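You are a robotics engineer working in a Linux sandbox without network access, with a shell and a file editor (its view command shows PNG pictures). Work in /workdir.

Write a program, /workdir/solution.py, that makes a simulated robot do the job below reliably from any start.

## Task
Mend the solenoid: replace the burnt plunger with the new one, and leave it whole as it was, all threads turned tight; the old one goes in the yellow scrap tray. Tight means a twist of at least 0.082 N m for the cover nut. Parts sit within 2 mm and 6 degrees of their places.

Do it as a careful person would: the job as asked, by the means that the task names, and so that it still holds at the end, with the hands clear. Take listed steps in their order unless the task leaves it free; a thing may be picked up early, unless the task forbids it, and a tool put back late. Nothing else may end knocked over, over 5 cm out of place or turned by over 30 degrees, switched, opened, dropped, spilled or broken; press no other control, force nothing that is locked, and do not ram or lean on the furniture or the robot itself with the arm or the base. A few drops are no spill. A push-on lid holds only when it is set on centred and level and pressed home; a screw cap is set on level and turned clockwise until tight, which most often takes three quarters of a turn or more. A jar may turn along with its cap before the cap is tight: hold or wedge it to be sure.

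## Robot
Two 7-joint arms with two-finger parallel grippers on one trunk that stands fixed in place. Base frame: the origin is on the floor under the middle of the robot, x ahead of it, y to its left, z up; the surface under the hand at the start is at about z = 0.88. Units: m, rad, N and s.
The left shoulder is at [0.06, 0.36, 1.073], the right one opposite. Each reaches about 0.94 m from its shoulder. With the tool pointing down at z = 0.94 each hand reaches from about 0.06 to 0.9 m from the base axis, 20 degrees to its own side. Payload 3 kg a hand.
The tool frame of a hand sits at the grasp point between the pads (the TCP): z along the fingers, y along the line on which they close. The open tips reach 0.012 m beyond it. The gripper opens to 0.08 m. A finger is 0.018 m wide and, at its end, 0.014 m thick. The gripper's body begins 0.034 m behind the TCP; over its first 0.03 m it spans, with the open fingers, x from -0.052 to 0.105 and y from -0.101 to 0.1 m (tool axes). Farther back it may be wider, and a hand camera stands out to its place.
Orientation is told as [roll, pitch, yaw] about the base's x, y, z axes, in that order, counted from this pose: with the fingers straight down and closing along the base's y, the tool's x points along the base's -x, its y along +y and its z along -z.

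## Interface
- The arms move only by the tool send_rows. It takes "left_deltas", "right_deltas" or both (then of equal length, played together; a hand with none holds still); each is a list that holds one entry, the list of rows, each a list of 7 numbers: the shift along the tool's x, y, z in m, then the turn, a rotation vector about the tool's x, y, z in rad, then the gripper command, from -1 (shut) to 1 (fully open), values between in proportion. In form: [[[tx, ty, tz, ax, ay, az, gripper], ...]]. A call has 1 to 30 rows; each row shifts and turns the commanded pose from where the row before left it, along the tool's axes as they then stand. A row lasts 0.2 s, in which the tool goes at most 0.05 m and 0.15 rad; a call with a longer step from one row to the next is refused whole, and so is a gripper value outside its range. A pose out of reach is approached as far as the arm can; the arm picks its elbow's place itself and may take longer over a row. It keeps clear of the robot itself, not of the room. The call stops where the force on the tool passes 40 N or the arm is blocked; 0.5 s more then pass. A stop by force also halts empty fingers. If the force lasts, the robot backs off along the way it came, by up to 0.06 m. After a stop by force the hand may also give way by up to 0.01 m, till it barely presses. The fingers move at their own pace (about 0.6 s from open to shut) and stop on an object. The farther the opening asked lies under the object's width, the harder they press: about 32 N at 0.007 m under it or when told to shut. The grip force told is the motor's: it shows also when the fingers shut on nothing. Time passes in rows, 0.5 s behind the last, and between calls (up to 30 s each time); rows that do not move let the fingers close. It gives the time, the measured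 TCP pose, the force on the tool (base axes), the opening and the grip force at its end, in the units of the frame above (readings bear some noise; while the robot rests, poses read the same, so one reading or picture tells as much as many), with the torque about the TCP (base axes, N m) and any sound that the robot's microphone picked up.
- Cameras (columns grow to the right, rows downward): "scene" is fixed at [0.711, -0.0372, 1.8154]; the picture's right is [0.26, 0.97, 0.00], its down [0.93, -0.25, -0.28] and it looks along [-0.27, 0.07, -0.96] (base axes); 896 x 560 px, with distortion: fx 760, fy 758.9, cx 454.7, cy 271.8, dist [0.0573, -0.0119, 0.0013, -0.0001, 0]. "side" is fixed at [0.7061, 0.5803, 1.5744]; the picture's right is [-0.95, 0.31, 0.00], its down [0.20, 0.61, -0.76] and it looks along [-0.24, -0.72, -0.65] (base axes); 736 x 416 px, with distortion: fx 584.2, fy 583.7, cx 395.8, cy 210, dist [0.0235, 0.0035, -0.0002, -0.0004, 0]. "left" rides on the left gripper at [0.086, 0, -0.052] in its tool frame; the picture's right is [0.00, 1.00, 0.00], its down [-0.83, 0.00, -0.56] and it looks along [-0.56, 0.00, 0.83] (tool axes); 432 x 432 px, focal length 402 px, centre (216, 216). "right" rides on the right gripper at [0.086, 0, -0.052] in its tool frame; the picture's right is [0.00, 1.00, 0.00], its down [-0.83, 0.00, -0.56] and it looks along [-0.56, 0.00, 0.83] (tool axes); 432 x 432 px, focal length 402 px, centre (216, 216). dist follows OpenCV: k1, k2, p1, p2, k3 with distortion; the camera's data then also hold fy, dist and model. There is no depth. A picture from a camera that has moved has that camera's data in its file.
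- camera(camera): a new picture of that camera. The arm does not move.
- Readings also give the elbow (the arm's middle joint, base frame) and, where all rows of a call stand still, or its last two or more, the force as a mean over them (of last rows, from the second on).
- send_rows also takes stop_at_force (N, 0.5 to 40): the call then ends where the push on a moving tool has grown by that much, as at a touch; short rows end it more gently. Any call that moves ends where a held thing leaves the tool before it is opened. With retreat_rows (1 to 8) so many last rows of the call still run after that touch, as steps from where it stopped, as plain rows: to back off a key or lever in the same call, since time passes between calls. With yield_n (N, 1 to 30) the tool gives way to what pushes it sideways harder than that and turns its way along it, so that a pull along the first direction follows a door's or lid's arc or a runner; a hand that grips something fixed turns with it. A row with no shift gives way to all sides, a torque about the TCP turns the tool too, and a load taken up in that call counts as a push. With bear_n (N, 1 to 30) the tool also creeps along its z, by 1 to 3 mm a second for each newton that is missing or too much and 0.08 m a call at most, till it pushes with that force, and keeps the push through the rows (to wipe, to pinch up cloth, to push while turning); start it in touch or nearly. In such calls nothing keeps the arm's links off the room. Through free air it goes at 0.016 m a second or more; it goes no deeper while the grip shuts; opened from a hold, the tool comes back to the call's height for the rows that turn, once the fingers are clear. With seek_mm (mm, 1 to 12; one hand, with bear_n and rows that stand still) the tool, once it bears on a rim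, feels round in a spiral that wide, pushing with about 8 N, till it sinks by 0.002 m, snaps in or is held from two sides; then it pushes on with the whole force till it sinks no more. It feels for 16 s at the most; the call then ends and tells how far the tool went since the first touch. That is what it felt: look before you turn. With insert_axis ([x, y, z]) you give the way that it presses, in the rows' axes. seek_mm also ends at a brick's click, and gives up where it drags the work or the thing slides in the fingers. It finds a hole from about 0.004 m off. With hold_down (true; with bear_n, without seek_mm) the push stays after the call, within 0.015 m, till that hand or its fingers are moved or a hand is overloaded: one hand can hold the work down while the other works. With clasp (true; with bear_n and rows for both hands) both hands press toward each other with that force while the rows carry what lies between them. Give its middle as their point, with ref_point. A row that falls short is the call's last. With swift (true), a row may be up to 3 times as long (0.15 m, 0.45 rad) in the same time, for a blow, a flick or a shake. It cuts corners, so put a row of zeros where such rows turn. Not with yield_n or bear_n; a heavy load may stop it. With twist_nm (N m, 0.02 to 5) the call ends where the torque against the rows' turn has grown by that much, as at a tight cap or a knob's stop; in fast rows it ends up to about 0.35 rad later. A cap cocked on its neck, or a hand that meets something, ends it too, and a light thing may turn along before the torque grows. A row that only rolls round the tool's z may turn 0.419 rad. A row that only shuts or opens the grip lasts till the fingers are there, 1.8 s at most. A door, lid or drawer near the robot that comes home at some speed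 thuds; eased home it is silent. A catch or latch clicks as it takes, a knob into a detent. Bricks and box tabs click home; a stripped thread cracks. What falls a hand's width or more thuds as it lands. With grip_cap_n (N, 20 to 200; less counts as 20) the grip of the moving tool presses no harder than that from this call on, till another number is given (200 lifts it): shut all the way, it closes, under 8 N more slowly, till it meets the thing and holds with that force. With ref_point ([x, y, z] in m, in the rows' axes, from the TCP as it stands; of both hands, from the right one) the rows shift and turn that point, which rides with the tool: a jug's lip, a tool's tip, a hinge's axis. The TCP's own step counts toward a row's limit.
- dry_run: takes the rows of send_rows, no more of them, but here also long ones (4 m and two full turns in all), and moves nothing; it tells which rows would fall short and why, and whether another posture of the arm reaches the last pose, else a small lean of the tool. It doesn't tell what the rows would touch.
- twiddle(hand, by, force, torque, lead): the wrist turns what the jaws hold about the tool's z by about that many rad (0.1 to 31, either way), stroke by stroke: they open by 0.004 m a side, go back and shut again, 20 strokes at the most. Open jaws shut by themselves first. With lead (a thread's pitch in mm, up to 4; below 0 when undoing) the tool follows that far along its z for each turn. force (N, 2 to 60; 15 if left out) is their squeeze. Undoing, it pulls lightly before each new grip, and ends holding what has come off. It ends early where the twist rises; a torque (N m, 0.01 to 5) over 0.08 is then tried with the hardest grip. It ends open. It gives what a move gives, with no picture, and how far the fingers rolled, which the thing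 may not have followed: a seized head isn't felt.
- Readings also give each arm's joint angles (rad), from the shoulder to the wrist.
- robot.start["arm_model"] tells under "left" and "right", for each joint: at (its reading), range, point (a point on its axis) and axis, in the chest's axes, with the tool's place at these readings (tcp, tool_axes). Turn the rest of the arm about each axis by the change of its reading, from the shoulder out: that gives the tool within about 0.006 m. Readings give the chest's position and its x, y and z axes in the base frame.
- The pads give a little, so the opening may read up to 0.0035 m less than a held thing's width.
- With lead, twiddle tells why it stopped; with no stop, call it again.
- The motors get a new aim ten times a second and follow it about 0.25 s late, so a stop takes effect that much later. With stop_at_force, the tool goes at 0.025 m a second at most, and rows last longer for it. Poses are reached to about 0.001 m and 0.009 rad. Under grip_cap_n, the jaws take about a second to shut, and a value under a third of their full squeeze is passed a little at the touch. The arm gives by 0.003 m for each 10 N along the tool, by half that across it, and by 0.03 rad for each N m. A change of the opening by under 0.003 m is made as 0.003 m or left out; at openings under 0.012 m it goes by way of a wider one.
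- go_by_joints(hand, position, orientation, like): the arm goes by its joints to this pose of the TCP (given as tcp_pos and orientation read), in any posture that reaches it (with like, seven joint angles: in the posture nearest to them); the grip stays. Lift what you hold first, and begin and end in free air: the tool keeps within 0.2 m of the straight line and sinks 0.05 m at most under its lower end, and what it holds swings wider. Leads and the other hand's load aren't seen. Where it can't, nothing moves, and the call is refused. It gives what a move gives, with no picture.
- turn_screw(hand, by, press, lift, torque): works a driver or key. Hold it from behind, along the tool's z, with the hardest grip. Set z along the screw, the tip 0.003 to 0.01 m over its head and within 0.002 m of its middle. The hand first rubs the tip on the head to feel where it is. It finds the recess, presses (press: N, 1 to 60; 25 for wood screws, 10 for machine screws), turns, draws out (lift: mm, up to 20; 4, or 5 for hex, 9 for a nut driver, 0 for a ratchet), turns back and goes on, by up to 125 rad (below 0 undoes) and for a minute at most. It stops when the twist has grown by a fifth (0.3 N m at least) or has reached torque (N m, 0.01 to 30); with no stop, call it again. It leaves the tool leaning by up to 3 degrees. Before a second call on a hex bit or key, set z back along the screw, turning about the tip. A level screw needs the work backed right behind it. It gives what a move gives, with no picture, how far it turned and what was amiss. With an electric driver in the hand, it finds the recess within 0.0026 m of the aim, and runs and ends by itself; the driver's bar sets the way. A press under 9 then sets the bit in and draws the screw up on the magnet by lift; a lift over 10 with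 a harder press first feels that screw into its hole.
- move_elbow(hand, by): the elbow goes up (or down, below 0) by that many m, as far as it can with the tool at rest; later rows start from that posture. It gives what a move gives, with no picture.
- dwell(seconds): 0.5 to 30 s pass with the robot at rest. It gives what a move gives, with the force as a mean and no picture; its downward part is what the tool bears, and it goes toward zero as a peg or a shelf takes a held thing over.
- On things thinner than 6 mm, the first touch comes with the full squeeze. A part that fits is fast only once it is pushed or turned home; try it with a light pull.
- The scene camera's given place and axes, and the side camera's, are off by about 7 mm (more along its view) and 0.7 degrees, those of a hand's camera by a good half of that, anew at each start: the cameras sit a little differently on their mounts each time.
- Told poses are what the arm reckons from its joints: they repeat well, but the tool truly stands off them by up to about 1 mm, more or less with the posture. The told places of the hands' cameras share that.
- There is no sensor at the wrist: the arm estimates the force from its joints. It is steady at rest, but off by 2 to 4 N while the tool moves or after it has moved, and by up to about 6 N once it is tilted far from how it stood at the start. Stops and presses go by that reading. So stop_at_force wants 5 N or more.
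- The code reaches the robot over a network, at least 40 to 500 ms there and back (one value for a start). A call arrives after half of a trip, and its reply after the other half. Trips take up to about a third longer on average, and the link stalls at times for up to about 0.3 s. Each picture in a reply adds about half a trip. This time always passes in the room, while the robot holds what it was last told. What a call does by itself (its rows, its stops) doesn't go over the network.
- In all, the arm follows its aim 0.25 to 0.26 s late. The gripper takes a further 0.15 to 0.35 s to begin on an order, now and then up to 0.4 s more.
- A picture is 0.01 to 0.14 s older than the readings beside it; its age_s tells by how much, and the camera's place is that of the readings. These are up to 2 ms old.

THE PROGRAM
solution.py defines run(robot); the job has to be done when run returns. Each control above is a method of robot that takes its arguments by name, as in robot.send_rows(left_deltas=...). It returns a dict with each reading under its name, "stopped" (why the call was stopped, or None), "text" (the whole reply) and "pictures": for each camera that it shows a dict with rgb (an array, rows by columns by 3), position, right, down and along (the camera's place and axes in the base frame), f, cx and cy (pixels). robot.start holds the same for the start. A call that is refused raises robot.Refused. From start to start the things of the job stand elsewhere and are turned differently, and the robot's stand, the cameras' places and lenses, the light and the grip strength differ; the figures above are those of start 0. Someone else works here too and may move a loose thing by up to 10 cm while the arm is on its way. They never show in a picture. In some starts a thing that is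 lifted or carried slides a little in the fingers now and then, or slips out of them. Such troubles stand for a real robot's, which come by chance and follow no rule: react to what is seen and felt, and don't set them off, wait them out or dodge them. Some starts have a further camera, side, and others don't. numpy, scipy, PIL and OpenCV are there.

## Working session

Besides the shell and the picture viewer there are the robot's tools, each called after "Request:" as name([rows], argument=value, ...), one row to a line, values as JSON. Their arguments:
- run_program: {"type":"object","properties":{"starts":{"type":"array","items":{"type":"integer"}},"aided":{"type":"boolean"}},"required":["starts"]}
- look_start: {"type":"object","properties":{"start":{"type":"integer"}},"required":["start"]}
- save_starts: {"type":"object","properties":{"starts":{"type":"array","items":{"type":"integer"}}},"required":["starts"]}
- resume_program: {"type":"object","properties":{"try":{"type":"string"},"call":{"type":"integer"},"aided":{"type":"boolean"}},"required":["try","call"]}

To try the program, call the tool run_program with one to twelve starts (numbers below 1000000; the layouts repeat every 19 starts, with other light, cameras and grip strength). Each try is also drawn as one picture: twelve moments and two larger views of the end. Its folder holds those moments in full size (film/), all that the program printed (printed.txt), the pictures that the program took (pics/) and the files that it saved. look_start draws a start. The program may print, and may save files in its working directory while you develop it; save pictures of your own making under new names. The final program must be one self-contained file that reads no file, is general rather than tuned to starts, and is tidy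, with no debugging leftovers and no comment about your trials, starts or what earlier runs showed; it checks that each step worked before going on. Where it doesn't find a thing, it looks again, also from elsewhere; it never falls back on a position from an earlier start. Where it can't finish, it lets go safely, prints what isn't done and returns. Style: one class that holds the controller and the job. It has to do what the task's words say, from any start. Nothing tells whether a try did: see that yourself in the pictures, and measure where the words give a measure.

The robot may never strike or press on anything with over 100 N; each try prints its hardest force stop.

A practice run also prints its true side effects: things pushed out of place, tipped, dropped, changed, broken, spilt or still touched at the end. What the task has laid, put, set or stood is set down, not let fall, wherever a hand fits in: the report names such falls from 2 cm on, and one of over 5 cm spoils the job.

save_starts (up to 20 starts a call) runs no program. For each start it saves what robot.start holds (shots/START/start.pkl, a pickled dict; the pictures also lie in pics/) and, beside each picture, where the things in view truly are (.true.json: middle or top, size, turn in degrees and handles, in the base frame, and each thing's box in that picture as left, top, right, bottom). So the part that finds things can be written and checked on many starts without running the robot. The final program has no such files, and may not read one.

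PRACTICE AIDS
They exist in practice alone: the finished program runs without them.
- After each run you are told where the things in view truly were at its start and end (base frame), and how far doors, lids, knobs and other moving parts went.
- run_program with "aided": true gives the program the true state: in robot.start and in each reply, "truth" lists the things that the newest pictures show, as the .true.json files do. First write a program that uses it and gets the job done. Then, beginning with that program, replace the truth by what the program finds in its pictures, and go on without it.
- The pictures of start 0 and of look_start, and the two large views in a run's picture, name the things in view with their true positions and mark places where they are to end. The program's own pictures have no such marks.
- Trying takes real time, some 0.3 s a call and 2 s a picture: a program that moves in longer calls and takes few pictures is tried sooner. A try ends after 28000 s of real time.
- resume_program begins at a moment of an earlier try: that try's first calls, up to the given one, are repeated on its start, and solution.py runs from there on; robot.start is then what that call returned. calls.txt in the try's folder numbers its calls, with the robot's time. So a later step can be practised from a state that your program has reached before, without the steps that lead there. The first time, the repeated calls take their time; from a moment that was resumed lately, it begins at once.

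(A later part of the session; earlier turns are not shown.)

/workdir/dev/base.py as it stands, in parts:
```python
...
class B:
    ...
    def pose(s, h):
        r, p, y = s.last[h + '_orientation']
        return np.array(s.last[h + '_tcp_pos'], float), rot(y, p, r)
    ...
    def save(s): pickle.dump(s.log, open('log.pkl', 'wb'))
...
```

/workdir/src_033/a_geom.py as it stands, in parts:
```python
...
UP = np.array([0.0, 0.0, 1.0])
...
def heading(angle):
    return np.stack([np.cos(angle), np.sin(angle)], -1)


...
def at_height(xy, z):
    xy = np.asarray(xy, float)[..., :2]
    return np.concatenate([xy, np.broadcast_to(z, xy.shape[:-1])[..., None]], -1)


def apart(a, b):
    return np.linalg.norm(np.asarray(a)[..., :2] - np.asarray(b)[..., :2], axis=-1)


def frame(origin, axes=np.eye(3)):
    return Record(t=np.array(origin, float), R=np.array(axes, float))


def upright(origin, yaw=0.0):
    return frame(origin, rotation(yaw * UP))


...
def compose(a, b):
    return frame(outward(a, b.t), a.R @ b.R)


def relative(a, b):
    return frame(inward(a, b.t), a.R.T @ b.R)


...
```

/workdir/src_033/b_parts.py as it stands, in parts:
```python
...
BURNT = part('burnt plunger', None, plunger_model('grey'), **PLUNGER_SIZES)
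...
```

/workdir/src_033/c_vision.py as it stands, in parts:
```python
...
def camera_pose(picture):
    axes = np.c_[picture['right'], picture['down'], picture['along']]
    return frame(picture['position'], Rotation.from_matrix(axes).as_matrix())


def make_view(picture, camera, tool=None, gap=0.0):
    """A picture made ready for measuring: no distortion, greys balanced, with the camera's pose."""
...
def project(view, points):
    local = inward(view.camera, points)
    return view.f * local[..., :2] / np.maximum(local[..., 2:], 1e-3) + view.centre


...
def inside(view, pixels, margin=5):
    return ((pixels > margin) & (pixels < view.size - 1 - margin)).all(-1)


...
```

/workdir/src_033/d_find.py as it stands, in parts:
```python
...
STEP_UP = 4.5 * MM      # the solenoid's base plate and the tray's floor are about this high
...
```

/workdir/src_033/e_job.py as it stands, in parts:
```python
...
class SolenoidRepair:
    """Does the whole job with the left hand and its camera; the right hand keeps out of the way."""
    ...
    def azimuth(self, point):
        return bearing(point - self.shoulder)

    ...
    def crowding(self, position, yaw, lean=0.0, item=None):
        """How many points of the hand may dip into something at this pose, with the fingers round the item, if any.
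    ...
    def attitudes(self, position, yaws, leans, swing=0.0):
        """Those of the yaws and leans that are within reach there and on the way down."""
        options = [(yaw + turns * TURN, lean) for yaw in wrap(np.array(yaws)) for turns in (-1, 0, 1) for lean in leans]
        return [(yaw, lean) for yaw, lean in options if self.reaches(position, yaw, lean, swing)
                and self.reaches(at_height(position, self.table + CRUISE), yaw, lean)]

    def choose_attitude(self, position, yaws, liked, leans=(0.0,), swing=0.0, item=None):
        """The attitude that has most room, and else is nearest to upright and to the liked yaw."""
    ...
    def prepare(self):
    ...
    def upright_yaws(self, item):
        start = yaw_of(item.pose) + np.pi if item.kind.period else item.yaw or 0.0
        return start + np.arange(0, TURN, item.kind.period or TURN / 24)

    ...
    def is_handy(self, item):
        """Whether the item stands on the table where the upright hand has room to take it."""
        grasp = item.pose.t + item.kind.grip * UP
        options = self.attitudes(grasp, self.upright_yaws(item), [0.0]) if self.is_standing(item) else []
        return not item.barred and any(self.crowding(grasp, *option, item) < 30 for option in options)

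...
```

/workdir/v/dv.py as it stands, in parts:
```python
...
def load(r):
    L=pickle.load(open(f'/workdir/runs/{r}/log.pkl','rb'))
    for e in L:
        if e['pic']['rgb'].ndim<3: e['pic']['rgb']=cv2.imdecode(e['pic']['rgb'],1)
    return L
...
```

```bash
cd /workdir; ls runs/033_start208 runs/033_start208/pics | head -20; head -c 1500 runs/033_start208/calls.txt; grep -n twiddle runs/033_start208/calls.txt | cut -c1-400; cat v/mm.py; cat v/mkresume.py; cat dev/hooks.py; cat dev/r1.py
```

```text
runs/033_start208:
calls.txt
film
film.png
pics
printed.txt
solution.py

runs/033_start208/pics:
000_left.json
000_left.png
000_right.json
000_right.png
000_scene.json
000_scene.png
000_side.json
000_side.png
004_scene.json
004_scene.png
007_left.json
1 3.6 s send_rows
2 5.0 s send_rows
3 5.1 s camera
4 6.9 s send_rows
5 9.3 s send_rows
6 9.3 s camera
7 11.1 s send_rows
8 12.3 s send_rows
9 12.4 s camera
10 14.6 s send_rows
11 17.4 s send_rows
12 18.2 s send_rows
13 18.3 s camera
14 19.5 s send_rows
15 22.4 s send_rows
16 23.2 s send_rows
17 23.3 s camera
18 24.6 s send_rows
19 27.6 s send_rows
20 28.4 s send_rows
21 28.5 s camera
22 29.9 s send_rows
23 33.0 s send_rows
24 33.8 s send_rows
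25 33.9 s camera
26 37.8 s send_rows
27 42.4 s send_rows
28 42.5 s camera
29 43.8 s send_rows
30 43.8 s camera
31 45.2 s send_rows
32 45.3 s camera
33 46.6 s send_rows
34 46.7 s camera
35 48.0 s send_rows
36 48.1 s camera
37 49.3 s send_rows
38 49.4 s camera
39 50.7 s send_rows
40 50.7 s camera
41 52.0 s send_rows
42 52.1 s camera
43 53.3 s send_rows
44 53.4 s camera
45 54.7 s send_rows
46 54.8 s camera
47 56.0 s send_rows
48 56.1 s camera
49 60.5 s send_rows
50 60.6 s camera
51 61.5 s send_rows
52 63.7 s send_rows
53 63.8 s camera
54 64.8 s send_rows
55 66.6 s send_rows
56 69.0 s send_rows
57 71.4 s send_rows
58 82.3 s send_rows
59 91.5 s send_rows
60 91.6 s camera
61 92.5 s send_rows
62 103.1 s send_rows
63 111.7 s send_rows
64 111.8 s camera
65 112.6 s send_rows
66 123.7 s send_rows
67 133.2 s send_rows
68 133.3 s camera
69 134.2 s send_rows
70 145.5 s send_rows
71 154.9 s send_rows
72 155.0 s camera
73 155.9 s send_rows
74 165.9 s send_rows
75 174.9 s send_rows
76 175.0 s camera
77 175.8 s send_rows
78 181.6 s send_rows
79 181.7 s ca356:356 824.7 s twiddle
360:360 834.5 s twiddle
364:364 850.7 s twiddle
366:366 863.2 s twiddle
368:368 875.8 s twiddle
418:418 1020.0 s twiddle
422:422 1029.6 s twiddle
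426:426 1045.0 s twiddle
428:428 1058.1 s twiddle
430:430 1063.9 s twiddle
480:480 1206.1 s twiddle
484:484 1216.1 s twiddle
488:488 1231.4 s twiddle
490:490 1244.3 s twiddle
492:492 1257.1 s twiddle
# python v/mm.py cols scale run:idx,idx,... run:idx...
import sys,pickle,cv2
from PIL import Image, ImageDraw
dec=lambda a: a if a.ndim==3 else cv2.imdecode(a,1)
cols=int(sys.argv[1]); sc=float(sys.argv[2]); L=[]
for a in sys.argv[3:]:
    r,ids=a.split(':'); log=pickle.load(open('/workdir/runs/'+r+'/log.pkl','rb'))
    L+=[(r[-7:]+' '+i,log[int(i)]) for i in ids.split(',')]
w=int(432*sc)
W=Image.new('RGB',(w*cols,w*((len(L)+cols-1)//cols)))
for k,(i,e) in enumerate(L):
    im=Image.fromarray(dec(e['pic']['rgb'])); im=im.resize((w,int(im.height*w/im.width)),Image.LANCZOS)
    ImageDraw.Draw(im).text((3,3),i,fill=(255,0,255))
    W.paste(im,((k%cols)*w,(k//cols)*w))
W.save('/workdir/my/m.png')
# python v/mkresume.py run picture_index -> dev/state.py (embedded state for a resumed experiment)
exec(open('/workdir/v/t5.py').read().split("if __name__=='__main__':\n    ims=[]\n    for r in sys.argv[2:]:\n        j,L")[0])
import zlib,base64
r,p=sys.argv[1],int(sys.argv[2]); j,L=job(r)
last=lambda n:[e for e in L[:p+1] if e['truth'] and tr(e,n)][-1]
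P=lambda q:(q.t.tolist(),q.R.tolist())
nuts=[(t['centre'],t['yaw']) for t in tr(last('cover nut'),'cover nut')]
S=dict(mount=[x.tolist() for x in L[p]['mount']],table=float(j.table),corner=j.map.corner.tolist(),room=np.float16(j.map.room).tobytes(),heights=np.float16(j.map.heights).tobytes(),
  sol=P(truth(last('solenoid body'),'solenoid body')),tray=P(j.tray.pose),new=P(j.new.pose),nuts=nuts)
open('/workdir/dev/state.py','w').write('''
import zlib,base64
STATE=pickle.loads(zlib.decompress(base64.b64decode(%r)))
def restore(j):
    S=STATE; j.mount=frame(*S['mount']); j.table=S['table']; marks=np.arange(500)*MAP_CELL
    g=lambda k: np.float32(np.frombuffer(S[k],np.float16).reshape(500,500))
    j.map=Record(cells=at_height(np.dstack(np.meshgrid(marks,marks,indexing='ij'))+S['corner'],j.table),corner=np.array(S['corner']),room=g('room'),heights=g('heights'))
    j.solenoid.pose,j.tray.pose,j.new.pose=frame(*S['sol']),frame(*S['tray']),frame(*S['new']); j.solenoid.kind=OPEN
    for n,(c,y) in zip(j.nuts,S['nuts']): n.pose=upright(at_height(c,j.table),np.radians(y)); n.fitted=False
'''%base64.b64encode(zlib.compress(pickle.dumps(S,2))))
print(L[p]['call'],nuts)


import pickle, traceback
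np.set_printoptions(precision=2, suppress=True, linewidth=200)
class Spy:
    def __init__(s, robot): s.r = robot; s.start = robot.start; s.Refused = robot.Refused; s.log = []; s.last = robot.start; s.owner = None; s.n = 0; s.tag = ''; s.out = open('trace.txt', 'w')
    def __getattr__(s, name):
        def call(**kw):
            o = getattr(s.r, name)(**kw); s.n += 1
            if 'left_tcp_pos' in o: s.last = o
            for l in o['text'].split('\n'):
                if 'ound' in l and 'round' not in l: s.say('SOUND', l[:120])
            if o.get('stopped') and 'as much as' not in o['stopped'] and name != 'twiddle': s.say('STOP', o['stopped'][:130])
            if o.get('stopped') and 'as much as' in o['stopped'] and kw.get('stop_at_force') and o['left_tcp_pos'][2] > 0.985: s.say('TOUCH', o['left_tcp_pos'], o['left_contact_force'])
            if name == 'camera':
                c = kw['camera']; pic = dict(o['pictures'][c]); pic['rgb'] = cv2.imencode('.png', pic['rgb'])[1]
                s.log.append(dict(tag=s.tag, cam=c, pic=pic, truth=o.get('truth'), call=s.n, mount=(s.owner.mount.t, s.owner.mount.R), read={k: v for k, v in s.last.items() if k not in ('pictures', 'text', 'truth', 'arm_model')}))
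            return o
        return call
    def say(s, *a): print('%4.0f c%d p%d' % (s.last['time'], s.n, len(s.log) - 1), *[round(x, 4) if isinstance(x, float) else x for x in a], file=s.out, flush=True)
class Dev(SolenoidRepair):
    def trace(s, *a):
        if a[0] == 'STEP': s.robot.tag = a[1]
        s.robot.say(*[float(x) if isinstance(x, np.floating) else x for x in a])
def run(robot):
    spy = Spy(robot); job = spy.owner = Dev(spy)
    try: job.mend()
    finally:
        m = job.map
        pickle.dump(spy.log, open('log.pkl', 'wb'))
        pickle.dump(dict(map=m and dict(corner=m.corner, room=np.float16(m.room), heights=np.float16(m.heights)), table=job.table, spots=[(i.kind.name, i.spot.t, i.spot.yaw) for i in (job.cover, job.shield, job.new, *job.nuts) if i.spot]), open('state.pkl', 'wb'))

def run(robot):
    start = dict(robot.start); start['pictures'] = robot.camera(camera='left')['pictures']
    spy = Spy(robot); spy.start = start; j = spy.owner = Dev(spy); restore(j)
    j.cover.fitted = j.shield.fitted = j.burnt.fitted = False
    j.cover.pose, j.shield.pose = upright(np.array(COVER_AT + [j.table]), 0.0), upright(np.array(SHIELD_AT + [j.table]), 0.0)
    j.burnt.lost_at = at_height(j.tool().t, j.table); j.opening = 0.0
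    try:
        j.attempt(j.scrap_plunger); j.attempt(j.put_in, j.new); j.attempt(j.leave)
    finally:
        pickle.dump(spy.log, open('log.pkl', 'wb'))
COVER_AT, SHIELD_AT = [0.665, 0.221], [0.563, 0.264]
```

View /workdir/runs/033_start203/film.png

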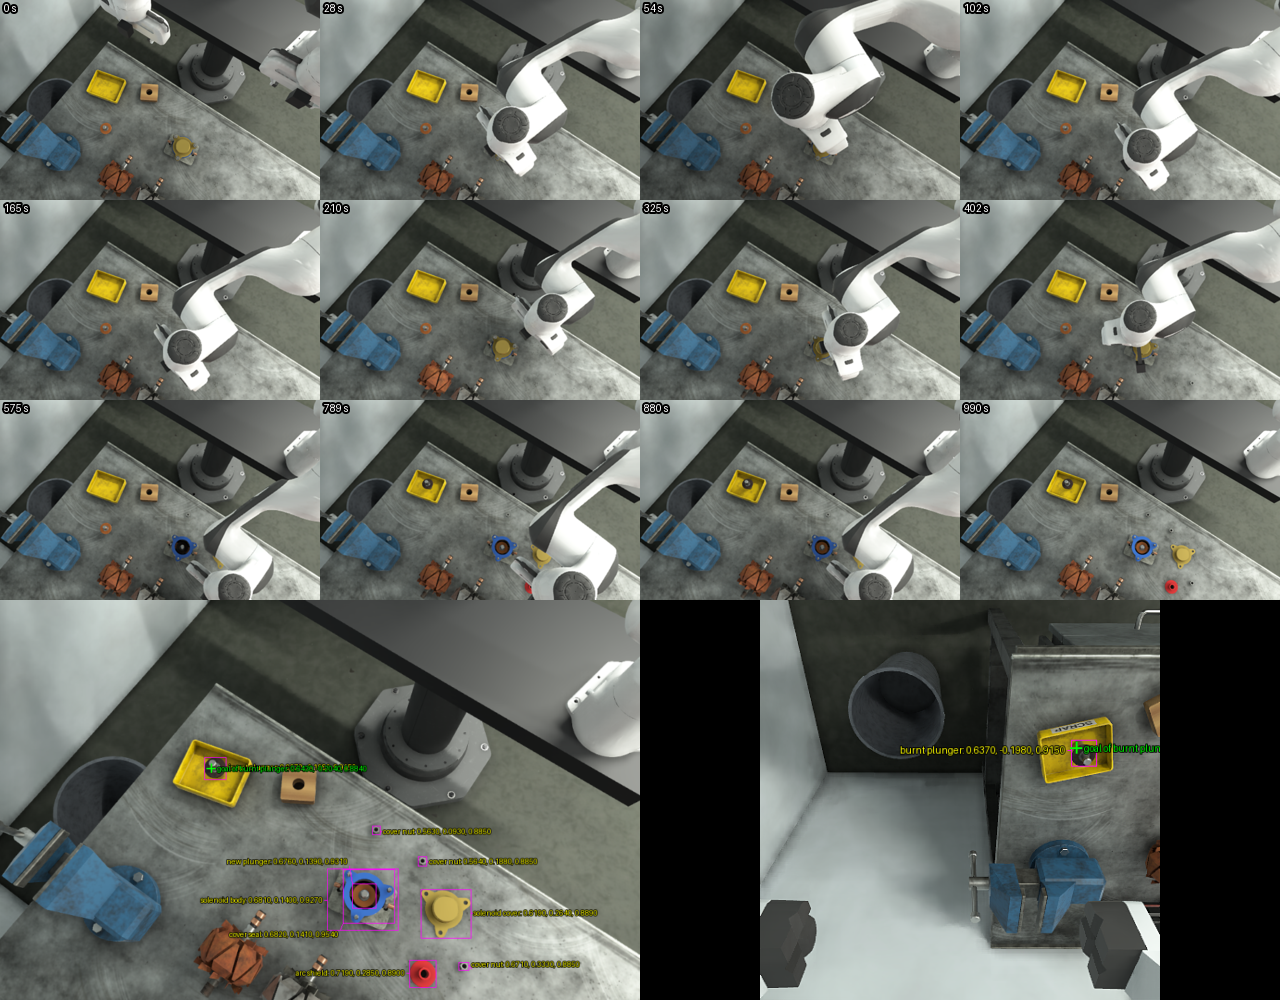

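```bash
cd /workdir && cat > v/pp.py <<'EOF'
# python v/pp.py cols scale run first last [step] : montage of a run's pics/ by call number -> my/m.png
import sys,glob,json,os
from PIL import Image, ImageDraw
cols,sc,run,a,b=int(sys.argv[1]),float(sys.argv[2]),sys.argv[3],int(sys.argv[4]),int(sys.argv[5])
st=int(sys.argv[6]) if len(sys.argv)>6 else 1
F=[f for f in sorted(glob.glob('/workdir/runs/'+run+'/pics/*.png'),key=lambda f:int(os.path.basename(f).split('_')[0])) if a<=int(os.path.basename(f).split('_')[0])<=b][::st]
w=int(432*sc); W=Image.new('RGB',(w*cols,w*((len(F)+cols-1)//cols)))
for k,f in enumerate(F):
    im=Image.open(f).convert('RGB'); im=im.resize((w,int(im.height*w/im.width)),Image.LANCZOS)
    ImageDraw.Draw(im).text((3,3),os.path.basename(f)[:-4],fill=(255,0,255)); W.paste(im,((k%cols)*w,(k//cols)*w))
W.save('/workdir/my/m.png'); print(len(F))
EOF
ls runs/033_start203/pics | grep png | tr '\n' ' '; echo; cat runs/033_start203/pics/007_left.json; python v/pp.py 8 0.45 033_start203 230 460; cat v/t5.py | head -40; cat v/t8.py | head -40
```

```text
000_left.png 000_right.png 000_scene.png 000_side.png 004_scene.png 008_left.png 011_left.png 016_left.png 022_left.png 028_left.png 034_left.png 040_left.png 042_left.png 044_left.png 046_left.png 049_left.png 051_left.png 053_left.png 055_left.png 058_left.png 060_left.png 062_left.png 064_left.png 067_left.png 070_left.png 081_left.png 087_left.png 093_left.png 099_left.png 104_left.png 108_left.png 124_left.png 127_left.png 131_left.png 139_left.png 144_left.png 149_left.png 154_left.png 159_left.png 162_left.png 178_left.png 181_left.png 184_left.png 192_left.png 197_left.png 202_left.png 207_left.png 211_left.png 215_left.png 230_left.png 233_left.png 236_left.png 248_left.png 251_left.png 254_left.png 266_left.png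 269_left.png 272_left.png 279_left.png 281_left.png 286_left.png 291_left.png 310_left.png 313_left.png 315_left.png 319_left.png 324_left.png 327_left.png 334_left.png 338_left.png 349_left.png 351_left.png 354_left.png 357_left.png 360_left.png 374_left.png 378_left.png 391_left.png 396_left.png 409_left.png 413_left.png 427_left.png 431_left.png 445_left.png 449_left.png 462_left.png 466_left.png 480_left.png 484_left.png 498_left.png 
36
import sys,time,pickle; sys.path.insert(0,'/workdir'); sys.path.insert(0,'/workdir/v')
exec(open('/workdir/v/t3.py').read().split("if __name__")[0])
exec(open('/workdir/src/e_job.py').read())
start=pickle.load(open('/workdir/shots/0/start.pkl','rb'))
SolenoidRepair.trace=lambda s,*a: print('   ',*a)
def job(r):
    L=load(r); M,S=loadmap(r); j=SolenoidRepair(Record(start=start)); j.map=M; j.table=S['table']
    e=L[0]; j.solenoid.pose=truth(e,'solenoid body'); j.tray.pose=truth(e,'yellow scrap tray') or [truth(x,'yellow scrap tray') for x in L if x['truth'] and tr(x,'yellow scrap tray')][0]; j.new.pose=[truth(x,'new plunger') for x in L if x['truth'] and tr(x,'new plunger')][0]
    for item,radius,height in ((j.solenoid, 0.065, 0.0), (j.tray, 0.07, 0.03), (j.new, 0.035, 0.0)): M.heights[apart(M.cells,item.pose.t)<radius]=height
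    return j,L
if __name__=='__main__':
    ims=[]
    for r in sys.argv[2:]:
        j,L=job(r); M=j.map; t=time.time()
        try:
            for item in (j.cover,j.shield,*j.nuts): j.choose_spot(item)
        except Failure as f: print(f)
        print(r,round(time.time()-t,1),j.is_handy(j.new))
        im=mapim(M,[V(e) for e in L if e['tag']=='find the parts' and e['cam']=='left' and e['read']['left_finger_gap']>.07]).copy()
        for it in (j.cover,j.shield,*j.nuts):
            if it.spot: p=((it.spot.t[:2]-M.corner)/MAP_CELL)[::-1]; cv2.circle(im,tuple(np.int32(p)),int(it.kind.radius/MAP_CELL),(255,0,255),1)
        ims.append(im[60:400,40:480].copy())
    mont(ims,int(sys.argv[1]))
exec(open('/workdir/v/t5.py').read().split("if __name__=='__main__':\n    ims")[0])
ims=[]
for r in sys.argv[2:]:
    r=r.split('/')[-1]
    try: j,L=job(r)
    except Exception as e: print(r,'skip'); continue
    M=j.map; t=time.time()
    cores = cv2.erode(M.heights * (M.heights > 0.15), np.ones((31, 31)))
    M.heights = np.maximum(M.heights, cv2.dilate(cores, np.ones((41, 41))))
    try:
        for item in (j.cover,j.shield,*j.nuts): j.choose_spot(item)
    except Failure as f: print(f)
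    alts={x['name']:np.array(x['centre']) for e in L for x in e['truth'] or [] if 'alternator' in x['name'] or 'rotor' in x['name']}
    cl=[]
    for it in (j.cover,j.shield,*j.nuts):
        pts=outward(frame(it.spot.t+it.kind.grip*UP,tool_axes(it.spot.yaw)),GRIPPER[(GRIPPER[:,2]>-.1)&(GRIPPER[:,0]>-.055)&(abs(GRIPPER[:,1])<.101)])
        cl.append(round(1e3*min(apart(pts,c).min()-(.075 if 'alt' in n else .05) for n,c in alts.items())) if alts else None)
    print(r,round(time.time()-t,1),j.is_handy(j.new),'clear',cl,'dist',[round(1e3*apart(i.spot.t,j.solenoid.pose.t)) for i in (j.cover,j.shield,*j.nuts)],'crowd',[j.crowding(j.on_solenoid(.095,s),j.choose_attitude(j.on_solenoid(.095,s),[yaw_of(j.solenoid.pose)+s*TURN/3+k*np.pi for k in (0,1)],0,swing=.52)[0],0,j.nuts[s]) for s in range(3)])
    im=mapim(M,[V(e) for e in L if e['tag']=='find the parts' and e['cam']=='left' and e['read']['left_finger_gap']>.07]).copy()
    P=lambda t: tuple(np.int32(((np.array(t[:2])-M.corner)/MAP_CELL)[::-1]))
    for it in (j.cover,j.shield,*j.nuts):
        if it.spot: cv2.circle(im,P(it.spot.t),int(it.kind.radius/MAP_CELL),(255,0,255),1)
    ims.append(cv2.resize(im[60:440,40:480],None,fx=.6,fy=.6,interpolation=cv2.INTER_AREA))
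mont(ims,int(sys.argv[1]))cat: runs/033_start203/pics/007_left.json: No such file or directory
```

View /workdir/my/m.png

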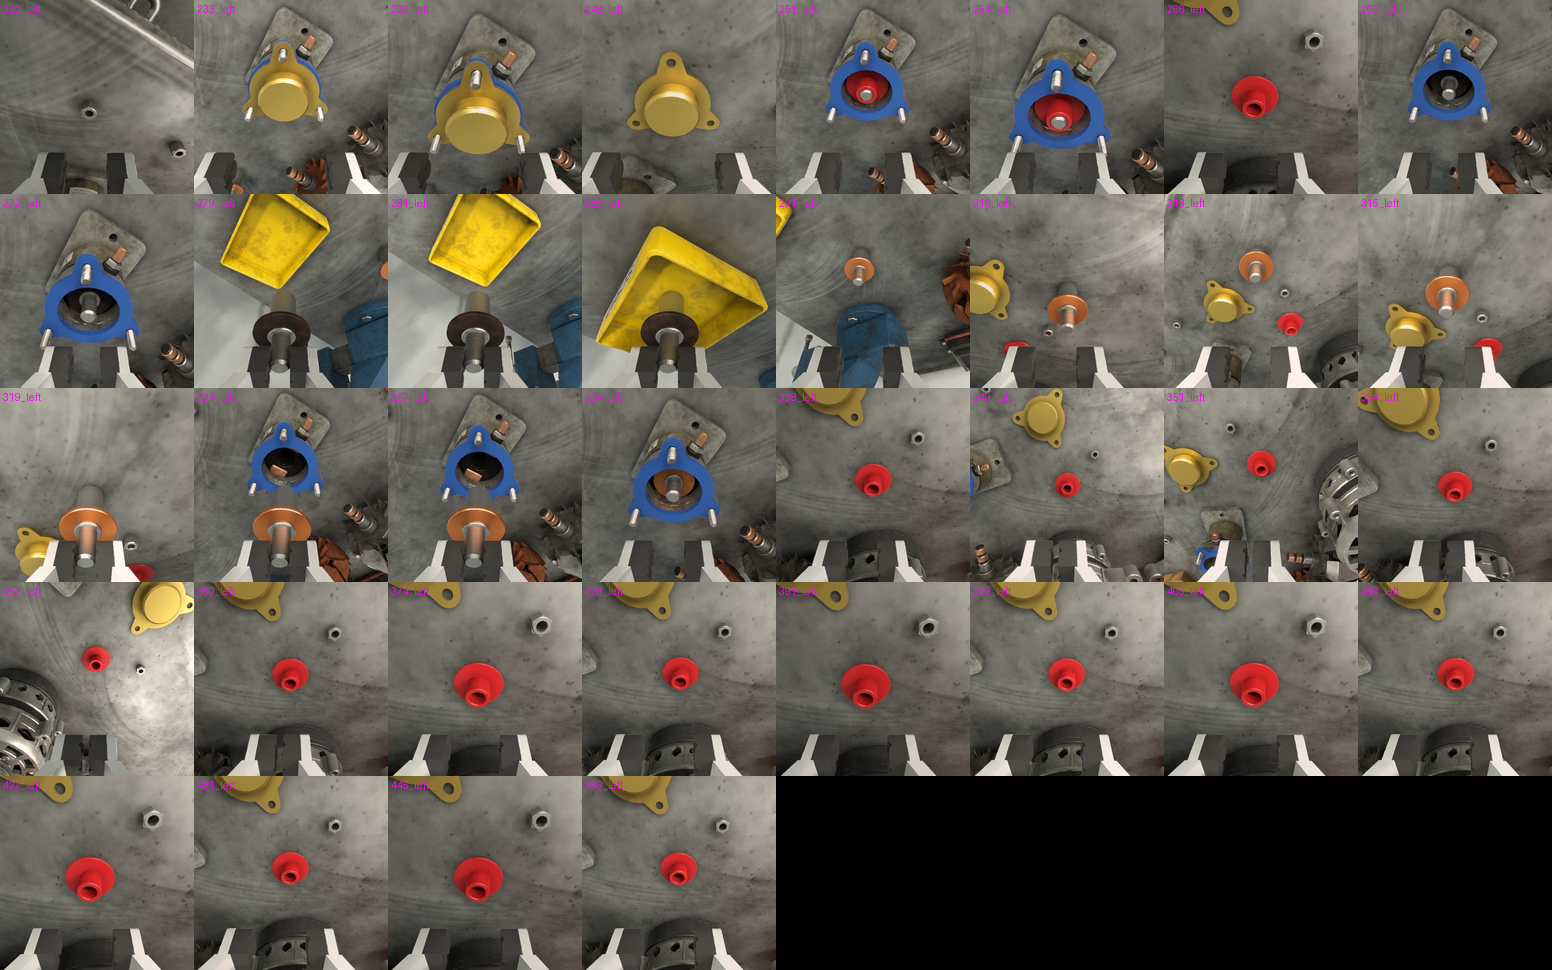

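```bash
cd /workdir && cat runs/033_start203/pics/008_left.json; cat v/t3.py | head -40; cat build.py
```

```text
{"position": [0.5466, 0.2004, 1.175], "right": [0.3137, 0.9496, -0.0041], "down": [0.7834, -0.2564, 0.5662], "along": [0.5365, -0.1807, -0.8243], "f": 401.8, "cx": 216.0, "cy": 216.0, "age_s": 0.017}exec(open('/workdir/v/dv.py').read())
def mapim(M,views):
    top=np.zeros((*M.room.shape,3),np.uint8); best=np.full(M.room.shape,9.)
    for v in views:
        px=project(v,M.cells); ok=inside(v,px); d=apart(M.cells,v.camera.t); ok&=d<best; best[ok]=d[ok]
        top[ok]=cv2.remap(v.raw,np.float32(px),None,cv2.INTER_LINEAR)[ok]
    col=np.zeros_like(top); col[M.heights>.15]=(255,0,0); col[(M.heights>.1)&(M.heights<.15)]=(255,128,0); col[(M.heights>.06)&(M.heights<.1)]=(255,255,0); col[(M.heights>.01)&(M.heights<.06)]=(0,255,255); col[M.room>0]=(0,255,0)
    return np.uint8(top*.75+col*.25)
def loadmap(r):
    S=pickle.load(open(f'/workdir/runs/{r}/state.pkl','rb')); m=S['map']
    marks=np.arange(500)*MAP_CELL
    cells=at_height(np.dstack(np.meshgrid(marks,marks,indexing='ij'))+m['corner'],S['table'])
    return Record(cells=cells,corner=m['corner'],room=np.float32(m['room']),heights=np.float32(m['heights'])),S
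if __name__=='__main__':
    ims=[]
    for r in sys.argv[2:]:
        L=load(r); M,S=loadmap(r); vs=[V(e) for e in L if e['tag']=='find the parts' and e['cam']=='left' and e['read']['left_finger_gap']>.07]
        im=mapim(M,vs).copy()
        for n,t,y in S['spots']:
            p=((t[:2]-M.corner)/MAP_CELL)[::-1]; cv2.circle(im,tuple(np.int32(p)),{'cover':23,'arc shield':10}.get(n,4),(255,0,255),1)
        im=im[40:460,20:480].copy(); cv2.putText(im,r,(5,15),0,.5,(255,255,255)); ims.append(im)
    mont(ims,int(sys.argv[1]))
import sys,glob,re
src=''.join(open(f).read() for f in sorted(glob.glob('/workdir/src/*.py')))
if len(sys.argv)>1 and sys.argv[1]=='final':
    src=''.join(l for l in src.splitlines(True) if not l.rstrip().endswith('# dev'))
else:
    src+=open('/workdir/dev/hooks.py').read()+''.join(open(f).read() for f in sys.argv[1:])
open('/workdir/solution.py','w').write(src); compile(src,'solution.py','exec'); print(src.count('\n'),'lines')
```

```bash
cd /workdir && cat > v/rp.py <<'EOF'
# rebuild the prepared job from a run's pics/ folder
import sys,glob,json,os,pickle,time
exec(''.join(open(f).read() for f in sorted(glob.glob('/workdir/src/*.py'))))
from PIL import Image
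np.set_printoptions(precision=3,suppress=True,linewidth=200)
start=pickle.load(open('/workdir/shots/0/start.pkl','rb'))
SolenoidRepair.trace=lambda s,*a: print('   ',*a)
def pics(run,cam='left'):
    out=[]
    for f in sorted(glob.glob(f'/workdir/runs/{run}/pics/*_{cam}.png'),key=lambda f:int(os.path.basename(f).split('_')[0])):
        p=json.load(open(f[:-3]+'json')); p['rgb']=np.array(Image.open(f).convert('RGB')); p['n']=int(os.path.basename(f).split('_')[0]); out.append(p)
    return out
def rebuild(run):
    j=SolenoidRepair(Record(start=start)); P=pics(run)[1:]; inv=relative(j.mount,frame(np.zeros(3)))
    st=dict(k=0)
    def view(p,gap):
        tool=compose(camera_pose(p),inv); return make_view(p,compose(tool,j.mount),tool,gap)
    def look_at(*a,**k):
        p=P[st['k']]; st['k']+=1; return view(p,j.opening)
    sc=pics(run,'scene')[1]
    j.look_at=look_at; j.grip=lambda o: setattr(j,'opening',o); j.park_right_hand=lambda:None
    j.look_from_above=lambda: make_view(sc,camera_pose(sc))
    j.prepare(); j.P=P; j.view=view; j.k=st['k']
    return j
EOF
cat > v/r203.py <<'EOF'
exec(open('/workdir/v/rp.py').read())
j=rebuild('033_start203')
for it in (j.cover,j.shield,*j.nuts):
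    it.pose=upright(it.spot.t); it.yaw=it.spot.yaw
for it in (j.cover,j.shield,*j.nuts):
    g=it.pose.t+it.kind.grip*UP
    print(it.kind.name,it.spot.t,round(it.spot.yaw,2),j.is_handy(it),[j.crowding(g+dz*UP,it.spot.yaw,0,it) for dz in (0,.005)],[int(j.crowding(g,*o,it)) for o in j.attitudes(g,j.upright_yaws(it),[0.0])])
EOF
python v/r203.py; python v/pp.py 10 0.4 033_start204 200 560; ls runs/033_start204/pics | grep png | tr '\n' ' '
```

```text
    calib [np.float64(0.98), np.float64(0.95), np.float64(0.85), np.float64(0.96), np.float64(0.9), np.float64(0.91)]
    calib [np.float64(0.97), np.float64(0.95), np.float64(0.86), np.float64(0.94), np.float64(0.91), np.float64(0.92)]
    table 0.8791409642022494 mount [ 90.748   7.265 -54.652]
cover [0.599 0.249 0.879] -0.7 True [np.int64(0), np.int64(0)] [230, 0, 300]
arc shield [0.671 0.297 0.879] -0.1 True [np.int64(100), np.int64(0)] [100, 100, 80, 20, 12, 52, 90, 100, 100, 110, 50, 0, 0, 0, 0, 2, 2, 60, 110]
cover nut [0.563 0.177 0.879] -0.35 False [np.int64(10), np.int64(10)] [470, 640, 300, 60, 680]
cover nut [0.563 0.093 0.879] 0.51 False [np.int64(0), np.int64(0)] [431, 341, 620, 60, 261]
cover nut [0.731 0.321 0.879] -0.06 True [np.int64(0), np.int64(0)] [86, 90, 76, 0, 104]
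62
000_left.png 000_right.png 000_scene.png 000_side.png 004_scene.png 007_left.png 011_left.png 016_left.png 022_left.png 027_left.png 033_left.png 039_left.png 041_left.png 043_left.png 045_left.png 048_left.png 050_left.png 052_left.png 054_left.png 057_left.png 059_left.png 061_left.png 064_left.png 067_left.png 077_left.png 083_left.png 089_left.png 095_left.png 100_left.png 104_left.png 121_left.png 124_left.png 127_left.png 136_left.png 141_left.png 146_left.png 151_left.png 156_left.png 159_left.png 175_left.png 178_left.png 181_left.png 189_left.png 194_left.png 199_left.png 204_left.png 208_left.png 212_left.png 226_left.png 230_left.png 233_left.png 246_left.png 249_left.png 252_left.png 262_left.png 265_left.png 268_left.png 271_left.png 273_left.png 276_left.png 283_left.png 286_left.png 290_left.png 293_left.png 297_left.png 300_left.png 305_left.png 308_left.png 312_left.png 315_left.png 319_left.png 322_left.png 327_left.png 330_left.png 334_left.png 337_left.png 341_left.png 349_left.png 353_left.png 357_left.png 361_left.png 378_left.png 382_left.png 386_left.png 390_left.png 407_left.png 411_left.png 415_left.png 420_left.png 436_left.png 441_left.png 445_left.png 449_left.png 466_left.png 470_left.png 474_left.png 478_left.png 495_left.png 499_left.png 503_left.png 507_left.png 524_left.png 528_left.png 532_left.png 536_left.png 553_left.png 557_left.png 561_left.png 565_left.png 576_left.png 581_left.png 585_left.png 601_left.png 605_left.png 609_left.png 614_left.png 630_left.png 634_left.png 638_left.png 642_left.png 659_left.png 663_left.png 667_left.png 671_left.png 688_left.png 692_left.png 696_left.png 700_left.png 716_left.png 721_left.png 725_left.png 729_left.png 745_left.png 749_left.png 753_left.png 757_left.png 774_left.png 778_left.png 782_left.png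 786_left.png 803_left.png 807_left.png 811_left.png 815_left.png 
```

View /workdir/my/m.png

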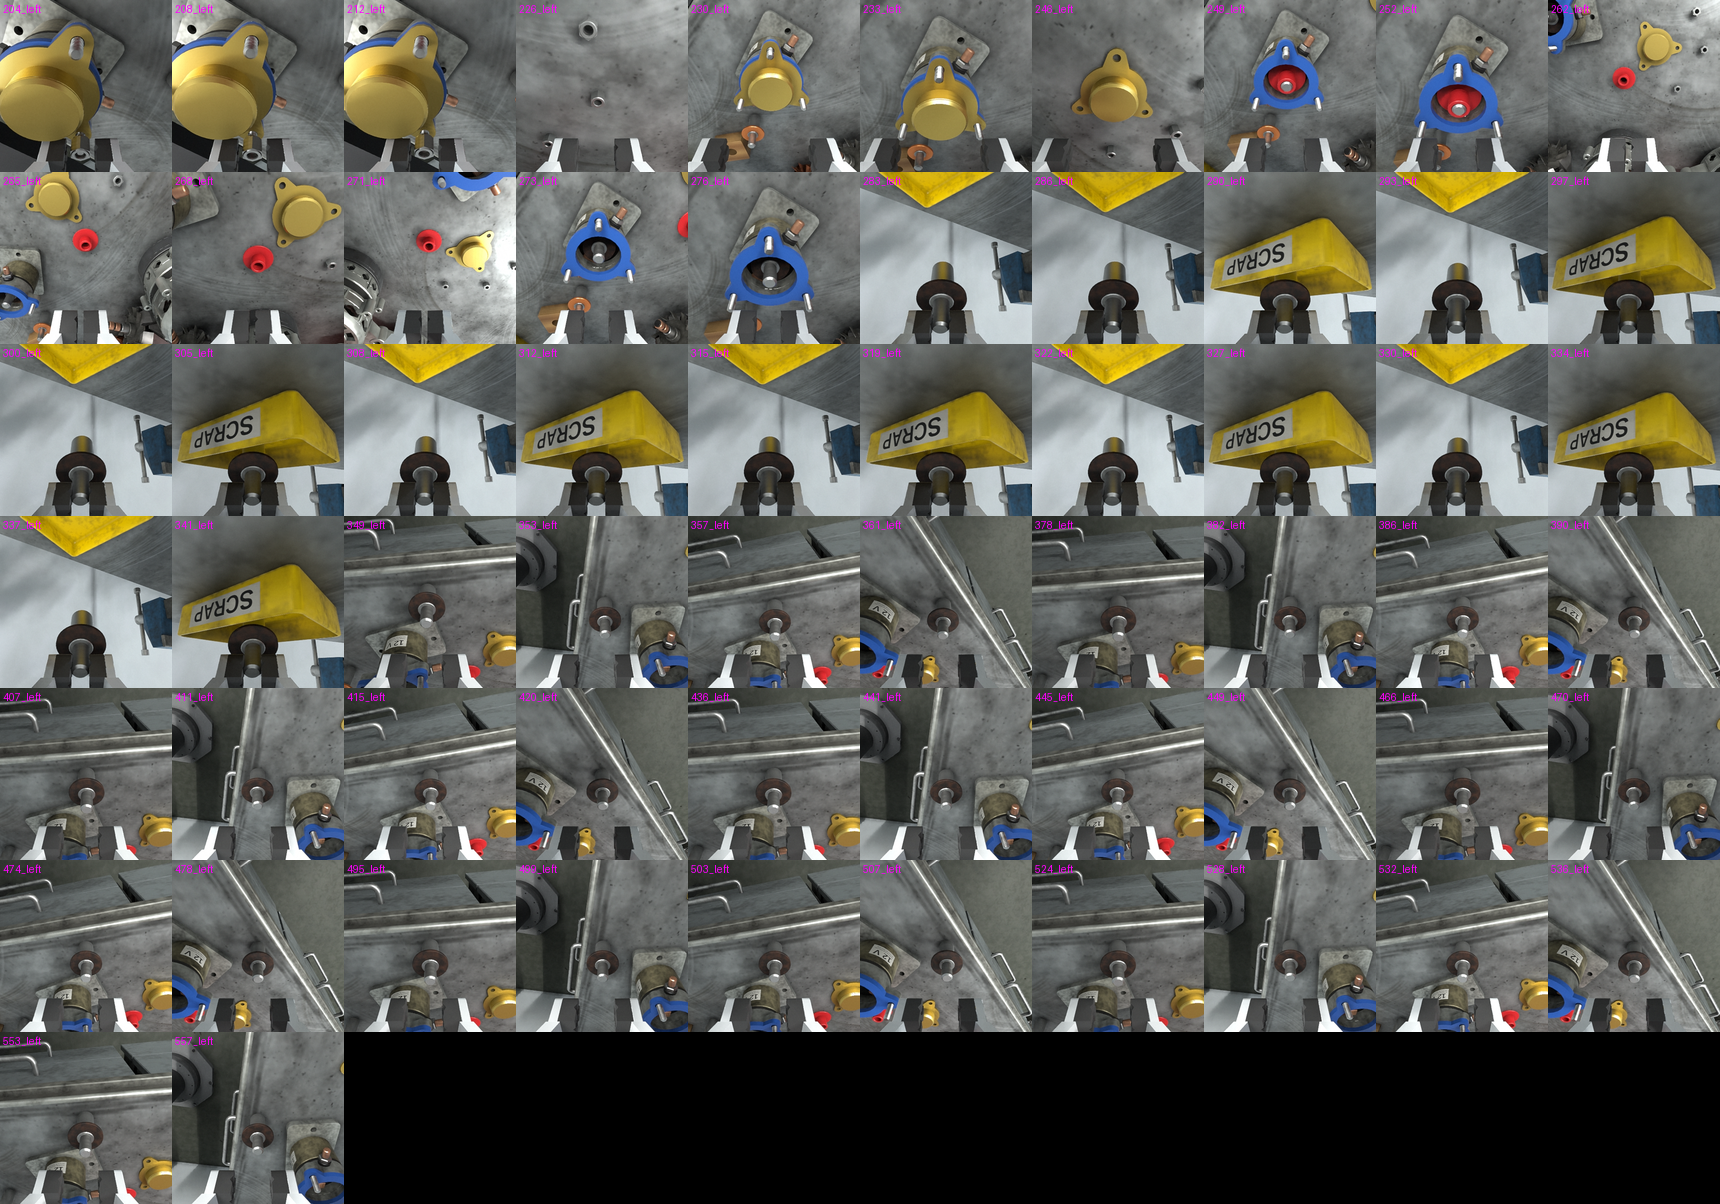

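```bash
cd /workdir && cat > v/r204.py <<'EOF'
exec(open('/workdir/v/rp.py').read())
SolenoidRepair.trace=lambda s,*a: None
ims=[]
for r in sys.argv[1:]:
    j=rebuild(r); j.opening=0.0
    pose=j.tray.pose; liked=j.azimuth(pose.t); place=pose.t+at_height(-0.015*heading(liked),STEP_UP); g=place+BURNT.grip*UP
    yaws,leans=liked+0.3*np.arange(-3,4),-0.1*np.arange(7)
    print(r,pose.t,'chosen',np.round(j.choose_attitude(g,yaws,liked,leans),2),'liked',round(liked,2))
    for lean in leans[::2]: print('  ',round(lean,1),[int(j.crowding(g,y,lean)) if j.attitudes(g,[y],[lean]) else None for y in yaws])
    M=j.map; top=np.zeros((*M.room.shape,3),np.uint8); best=np.full(M.room.shape,9.)
    for _,v in j.surveyed:
        px=project(v,M.cells); ok=inside(v,px); d=apart(M.cells,v.camera.t); ok&=d<best; best[ok]=d[ok]
        top[ok]=cv2.remap(np.uint8(np.clip(v.image,0,255)),np.float32(px),None,cv2.INTER_LINEAR)[ok]
    col=np.zeros_like(top); col[M.heights>.15]=(255,0,0); col[(M.heights>.1)&(M.heights<.15)]=(255,128,0); col[(M.heights>.06)&(M.heights<.1)]=(255,255,0); col[(M.heights>.01)&(M.heights<.06)]=(0,255,255); col[M.room>0]=(0,255,0)
    ims.append(np.uint8(top*.75+col*.25))
Image.fromarray(np.hstack(ims)).save('/workdir/my/m.png')
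EOF
python v/r204.py 033_start204 033_start210 033_start200; sed -n 395,436p runs/033_start208/calls.txt | tr '\n' ';'; echo; sed -n 345,370p runs/033_start208/calls.txt | tr '\n' ';'; ls runs/033_start208/pics | grep png | tail -32 | tr '\n' ' '
```

```text
033_start204 [ 0.607 -0.115  0.879] chosen [-1.02 -0.6 ] liked -0.72
   -0.0 [163, 176, 183, 181, 185, 158, 163]
   -0.2 [124, 135, 143, 147, 154, 160, 171]
   -0.4 [117, 106, 105, 109, 143, 161, 187]
   -0.6 [114, 76, 68, 82, 130, 164, 206]
033_start210 [ 0.665 -0.186  0.879] chosen [-0.73 -0.5 ] liked -0.73
   -0.0 [None, None, None, None, None, None, None]
   -0.2 [None, None, 168, 158, 141, None, None]
   -0.4 [158, 156, 140, 128, 134, 153, 177]
   -0.6 [187, 163, 117, 100, 133, 155, 180]
033_start200 [ 0.701 -0.153  0.879] chosen [-0.37 -0.3 ] liked -0.67
   -0.0 [None, None, None, None, None, None, None]
   -0.2 [None, None, None, None, None, None, None]
   -0.4 [90, 70, 40, 21, 13, 14, 12]
   -0.6 [89, 54, 24, 12, 11, 15, 16]
395 931.2 s send_rows;396 932.4 s send_rows;397 933.2 s send_rows;398 934.0 s send_rows;399 935.3 s send_rows;400 936.6 s send_rows;401 946.8 s send_rows;402 956.0 s send_rows;403 956.1 s camera;404 957.5 s send_rows;405 966.9 s send_rows;406 975.3 s send_rows;407 975.4 s camera;408 976.8 s send_rows;409 986.8 s send_rows;410 996.2 s send_rows;411 996.3 s camera;412 997.7 s send_rows;413 1007.9 s send_rows;414 1011.7 s send_rows;415 1011.8 s camera;416 1013.1 s send_rows;417 1013.9 s send_rows;418 1020.0 s twiddle;419 1020.1 s camera;420 1022.6 s send_rows;421 1023.8 s send_rows;422 1029.6 s twiddle;423 1029.7 s camera;424 1032.2 s send_rows;425 1033.4 s send_rows;426 1045.0 s twiddle;427 1046.2 s send_rows;428 1058.1 s twiddle;429 1059.3 s send_rows;430 1063.9 s twiddle;431 1065.3 s send_rows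;432 1066.3 s send_rows;433 1068.3 s send_rows;434 1068.4 s camera;435 1073.0 s send_rows;436 1073.2 s camera;
345 780.2 s camera;346 781.6 s send_rows;347 792.0 s send_rows;348 800.8 s send_rows;349 800.9 s camera;350 802.2 s send_rows;351 812.6 s send_rows;352 816.4 s send_rows;353 816.5 s camera;354 817.8 s send_rows;355 818.6 s send_rows;356 824.7 s twiddle;357 824.8 s camera;358 827.3 s send_rows;359 828.5 s send_rows;360 834.5 s twiddle;361 834.6 s camera;362 836.9 s send_rows;363 838.3 s send_rows;364 850.7 s twiddle;365 851.7 s send_rows;366 863.2 s twiddle;367 864.4 s send_rows;368 875.8 s twiddle;369 877.2 s send_rows;370 878.2 s send_rows;365_left.png 375_left.png 385_left.png 389_left.png 394_left.png 398_left.png 402_left.png 407_left.png 419_left.png 421_left.png 425_left.png 429_left.png 432_left.png 442_left.png 451_left.png 455_left.png 460_left.png 464_left.png 468_left.png 472_left.png 484_left.png 486_left.png 490_left.png 494_left.png 497_left.png 507_left.png 516_left.png 520_left.png 525_left.png 529_left.png 533_left.png 537_left.png 
```

View /workdir/my/m.png

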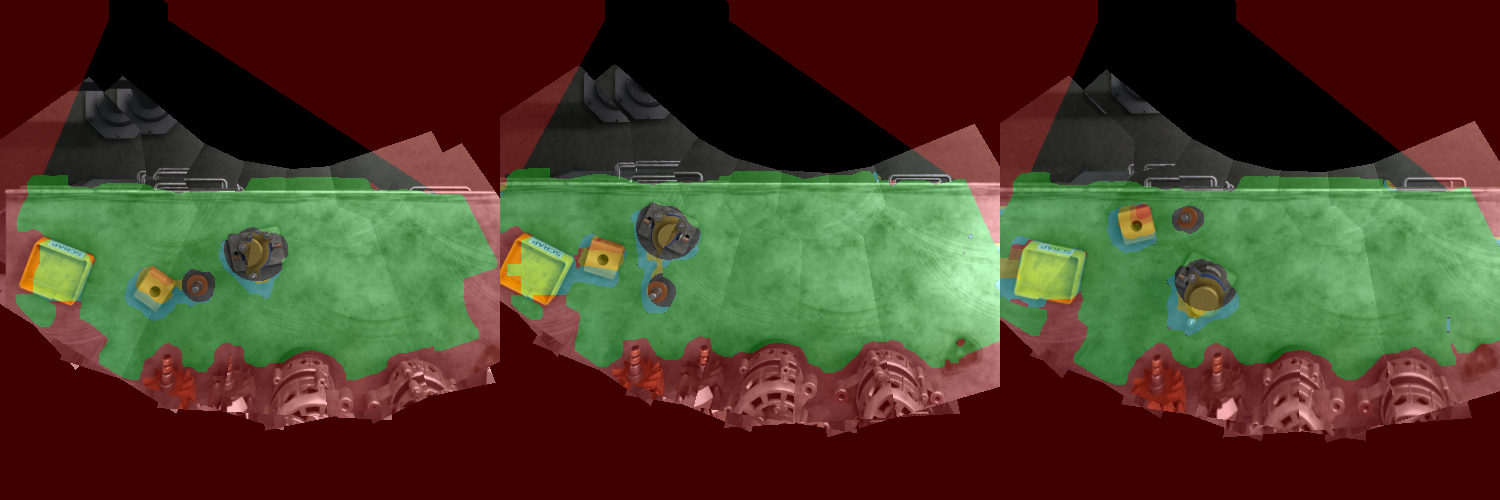

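```bash
cd /workdir && cp solution.py my/solution_033.py && cat > solution.py <<'EOF'
import numpy as np
def row(opening): return [0,0,0,0,0,0,float(np.clip(opening/0.04-1,-1,1))]
def run(robot):
    def show(o):
        print('  T', o['time'], np.round(o['left_orientation'],3), o['left_finger_gap'], o['left_grip_force'], o['left_ft_torque'], o['left_contact_force'], '|', o['stopped'])
        print('  ', [l for l in o['text'].split('\n') if not l.startswith(('left_','right_','chest','time'))])
        print('  ', [(t['name'], t['centre'], t['yaw']) for t in o.get('truth') or [] if t['name'] in ('cover nut','solenoid body')])
    show(robot.start)
    for k,(by,tq) in enumerate(((np.pi/3,0.12),(0.3,0.19),(0.1,0.21))):
        if k: show(robot.send_rows(left_deltas=[[row(0)]]))
        show(robot.twiddle(hand='left',by=by,force=30,torque=tq,lead=1.0))
    o=robot.camera(camera='left'); print([(t['name'], t['centre'], t['yaw']) for t in o.get('truth') or [] if t['name'] in ('cover nut','solenoid body')])
    show(robot.send_rows(left_deltas=[[row(0)]]))
    show(robot.twiddle(hand='left',by=0.3,force=30,torque=0.12,lead=1.0))
    o=robot.camera(camera='left'); print([(t['name'], t['centre'], t['yaw']) for t in o.get('truth') or [] if t['name'] in ('cover nut','solenoid body')])
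EOF
```

```text
(no output)
```

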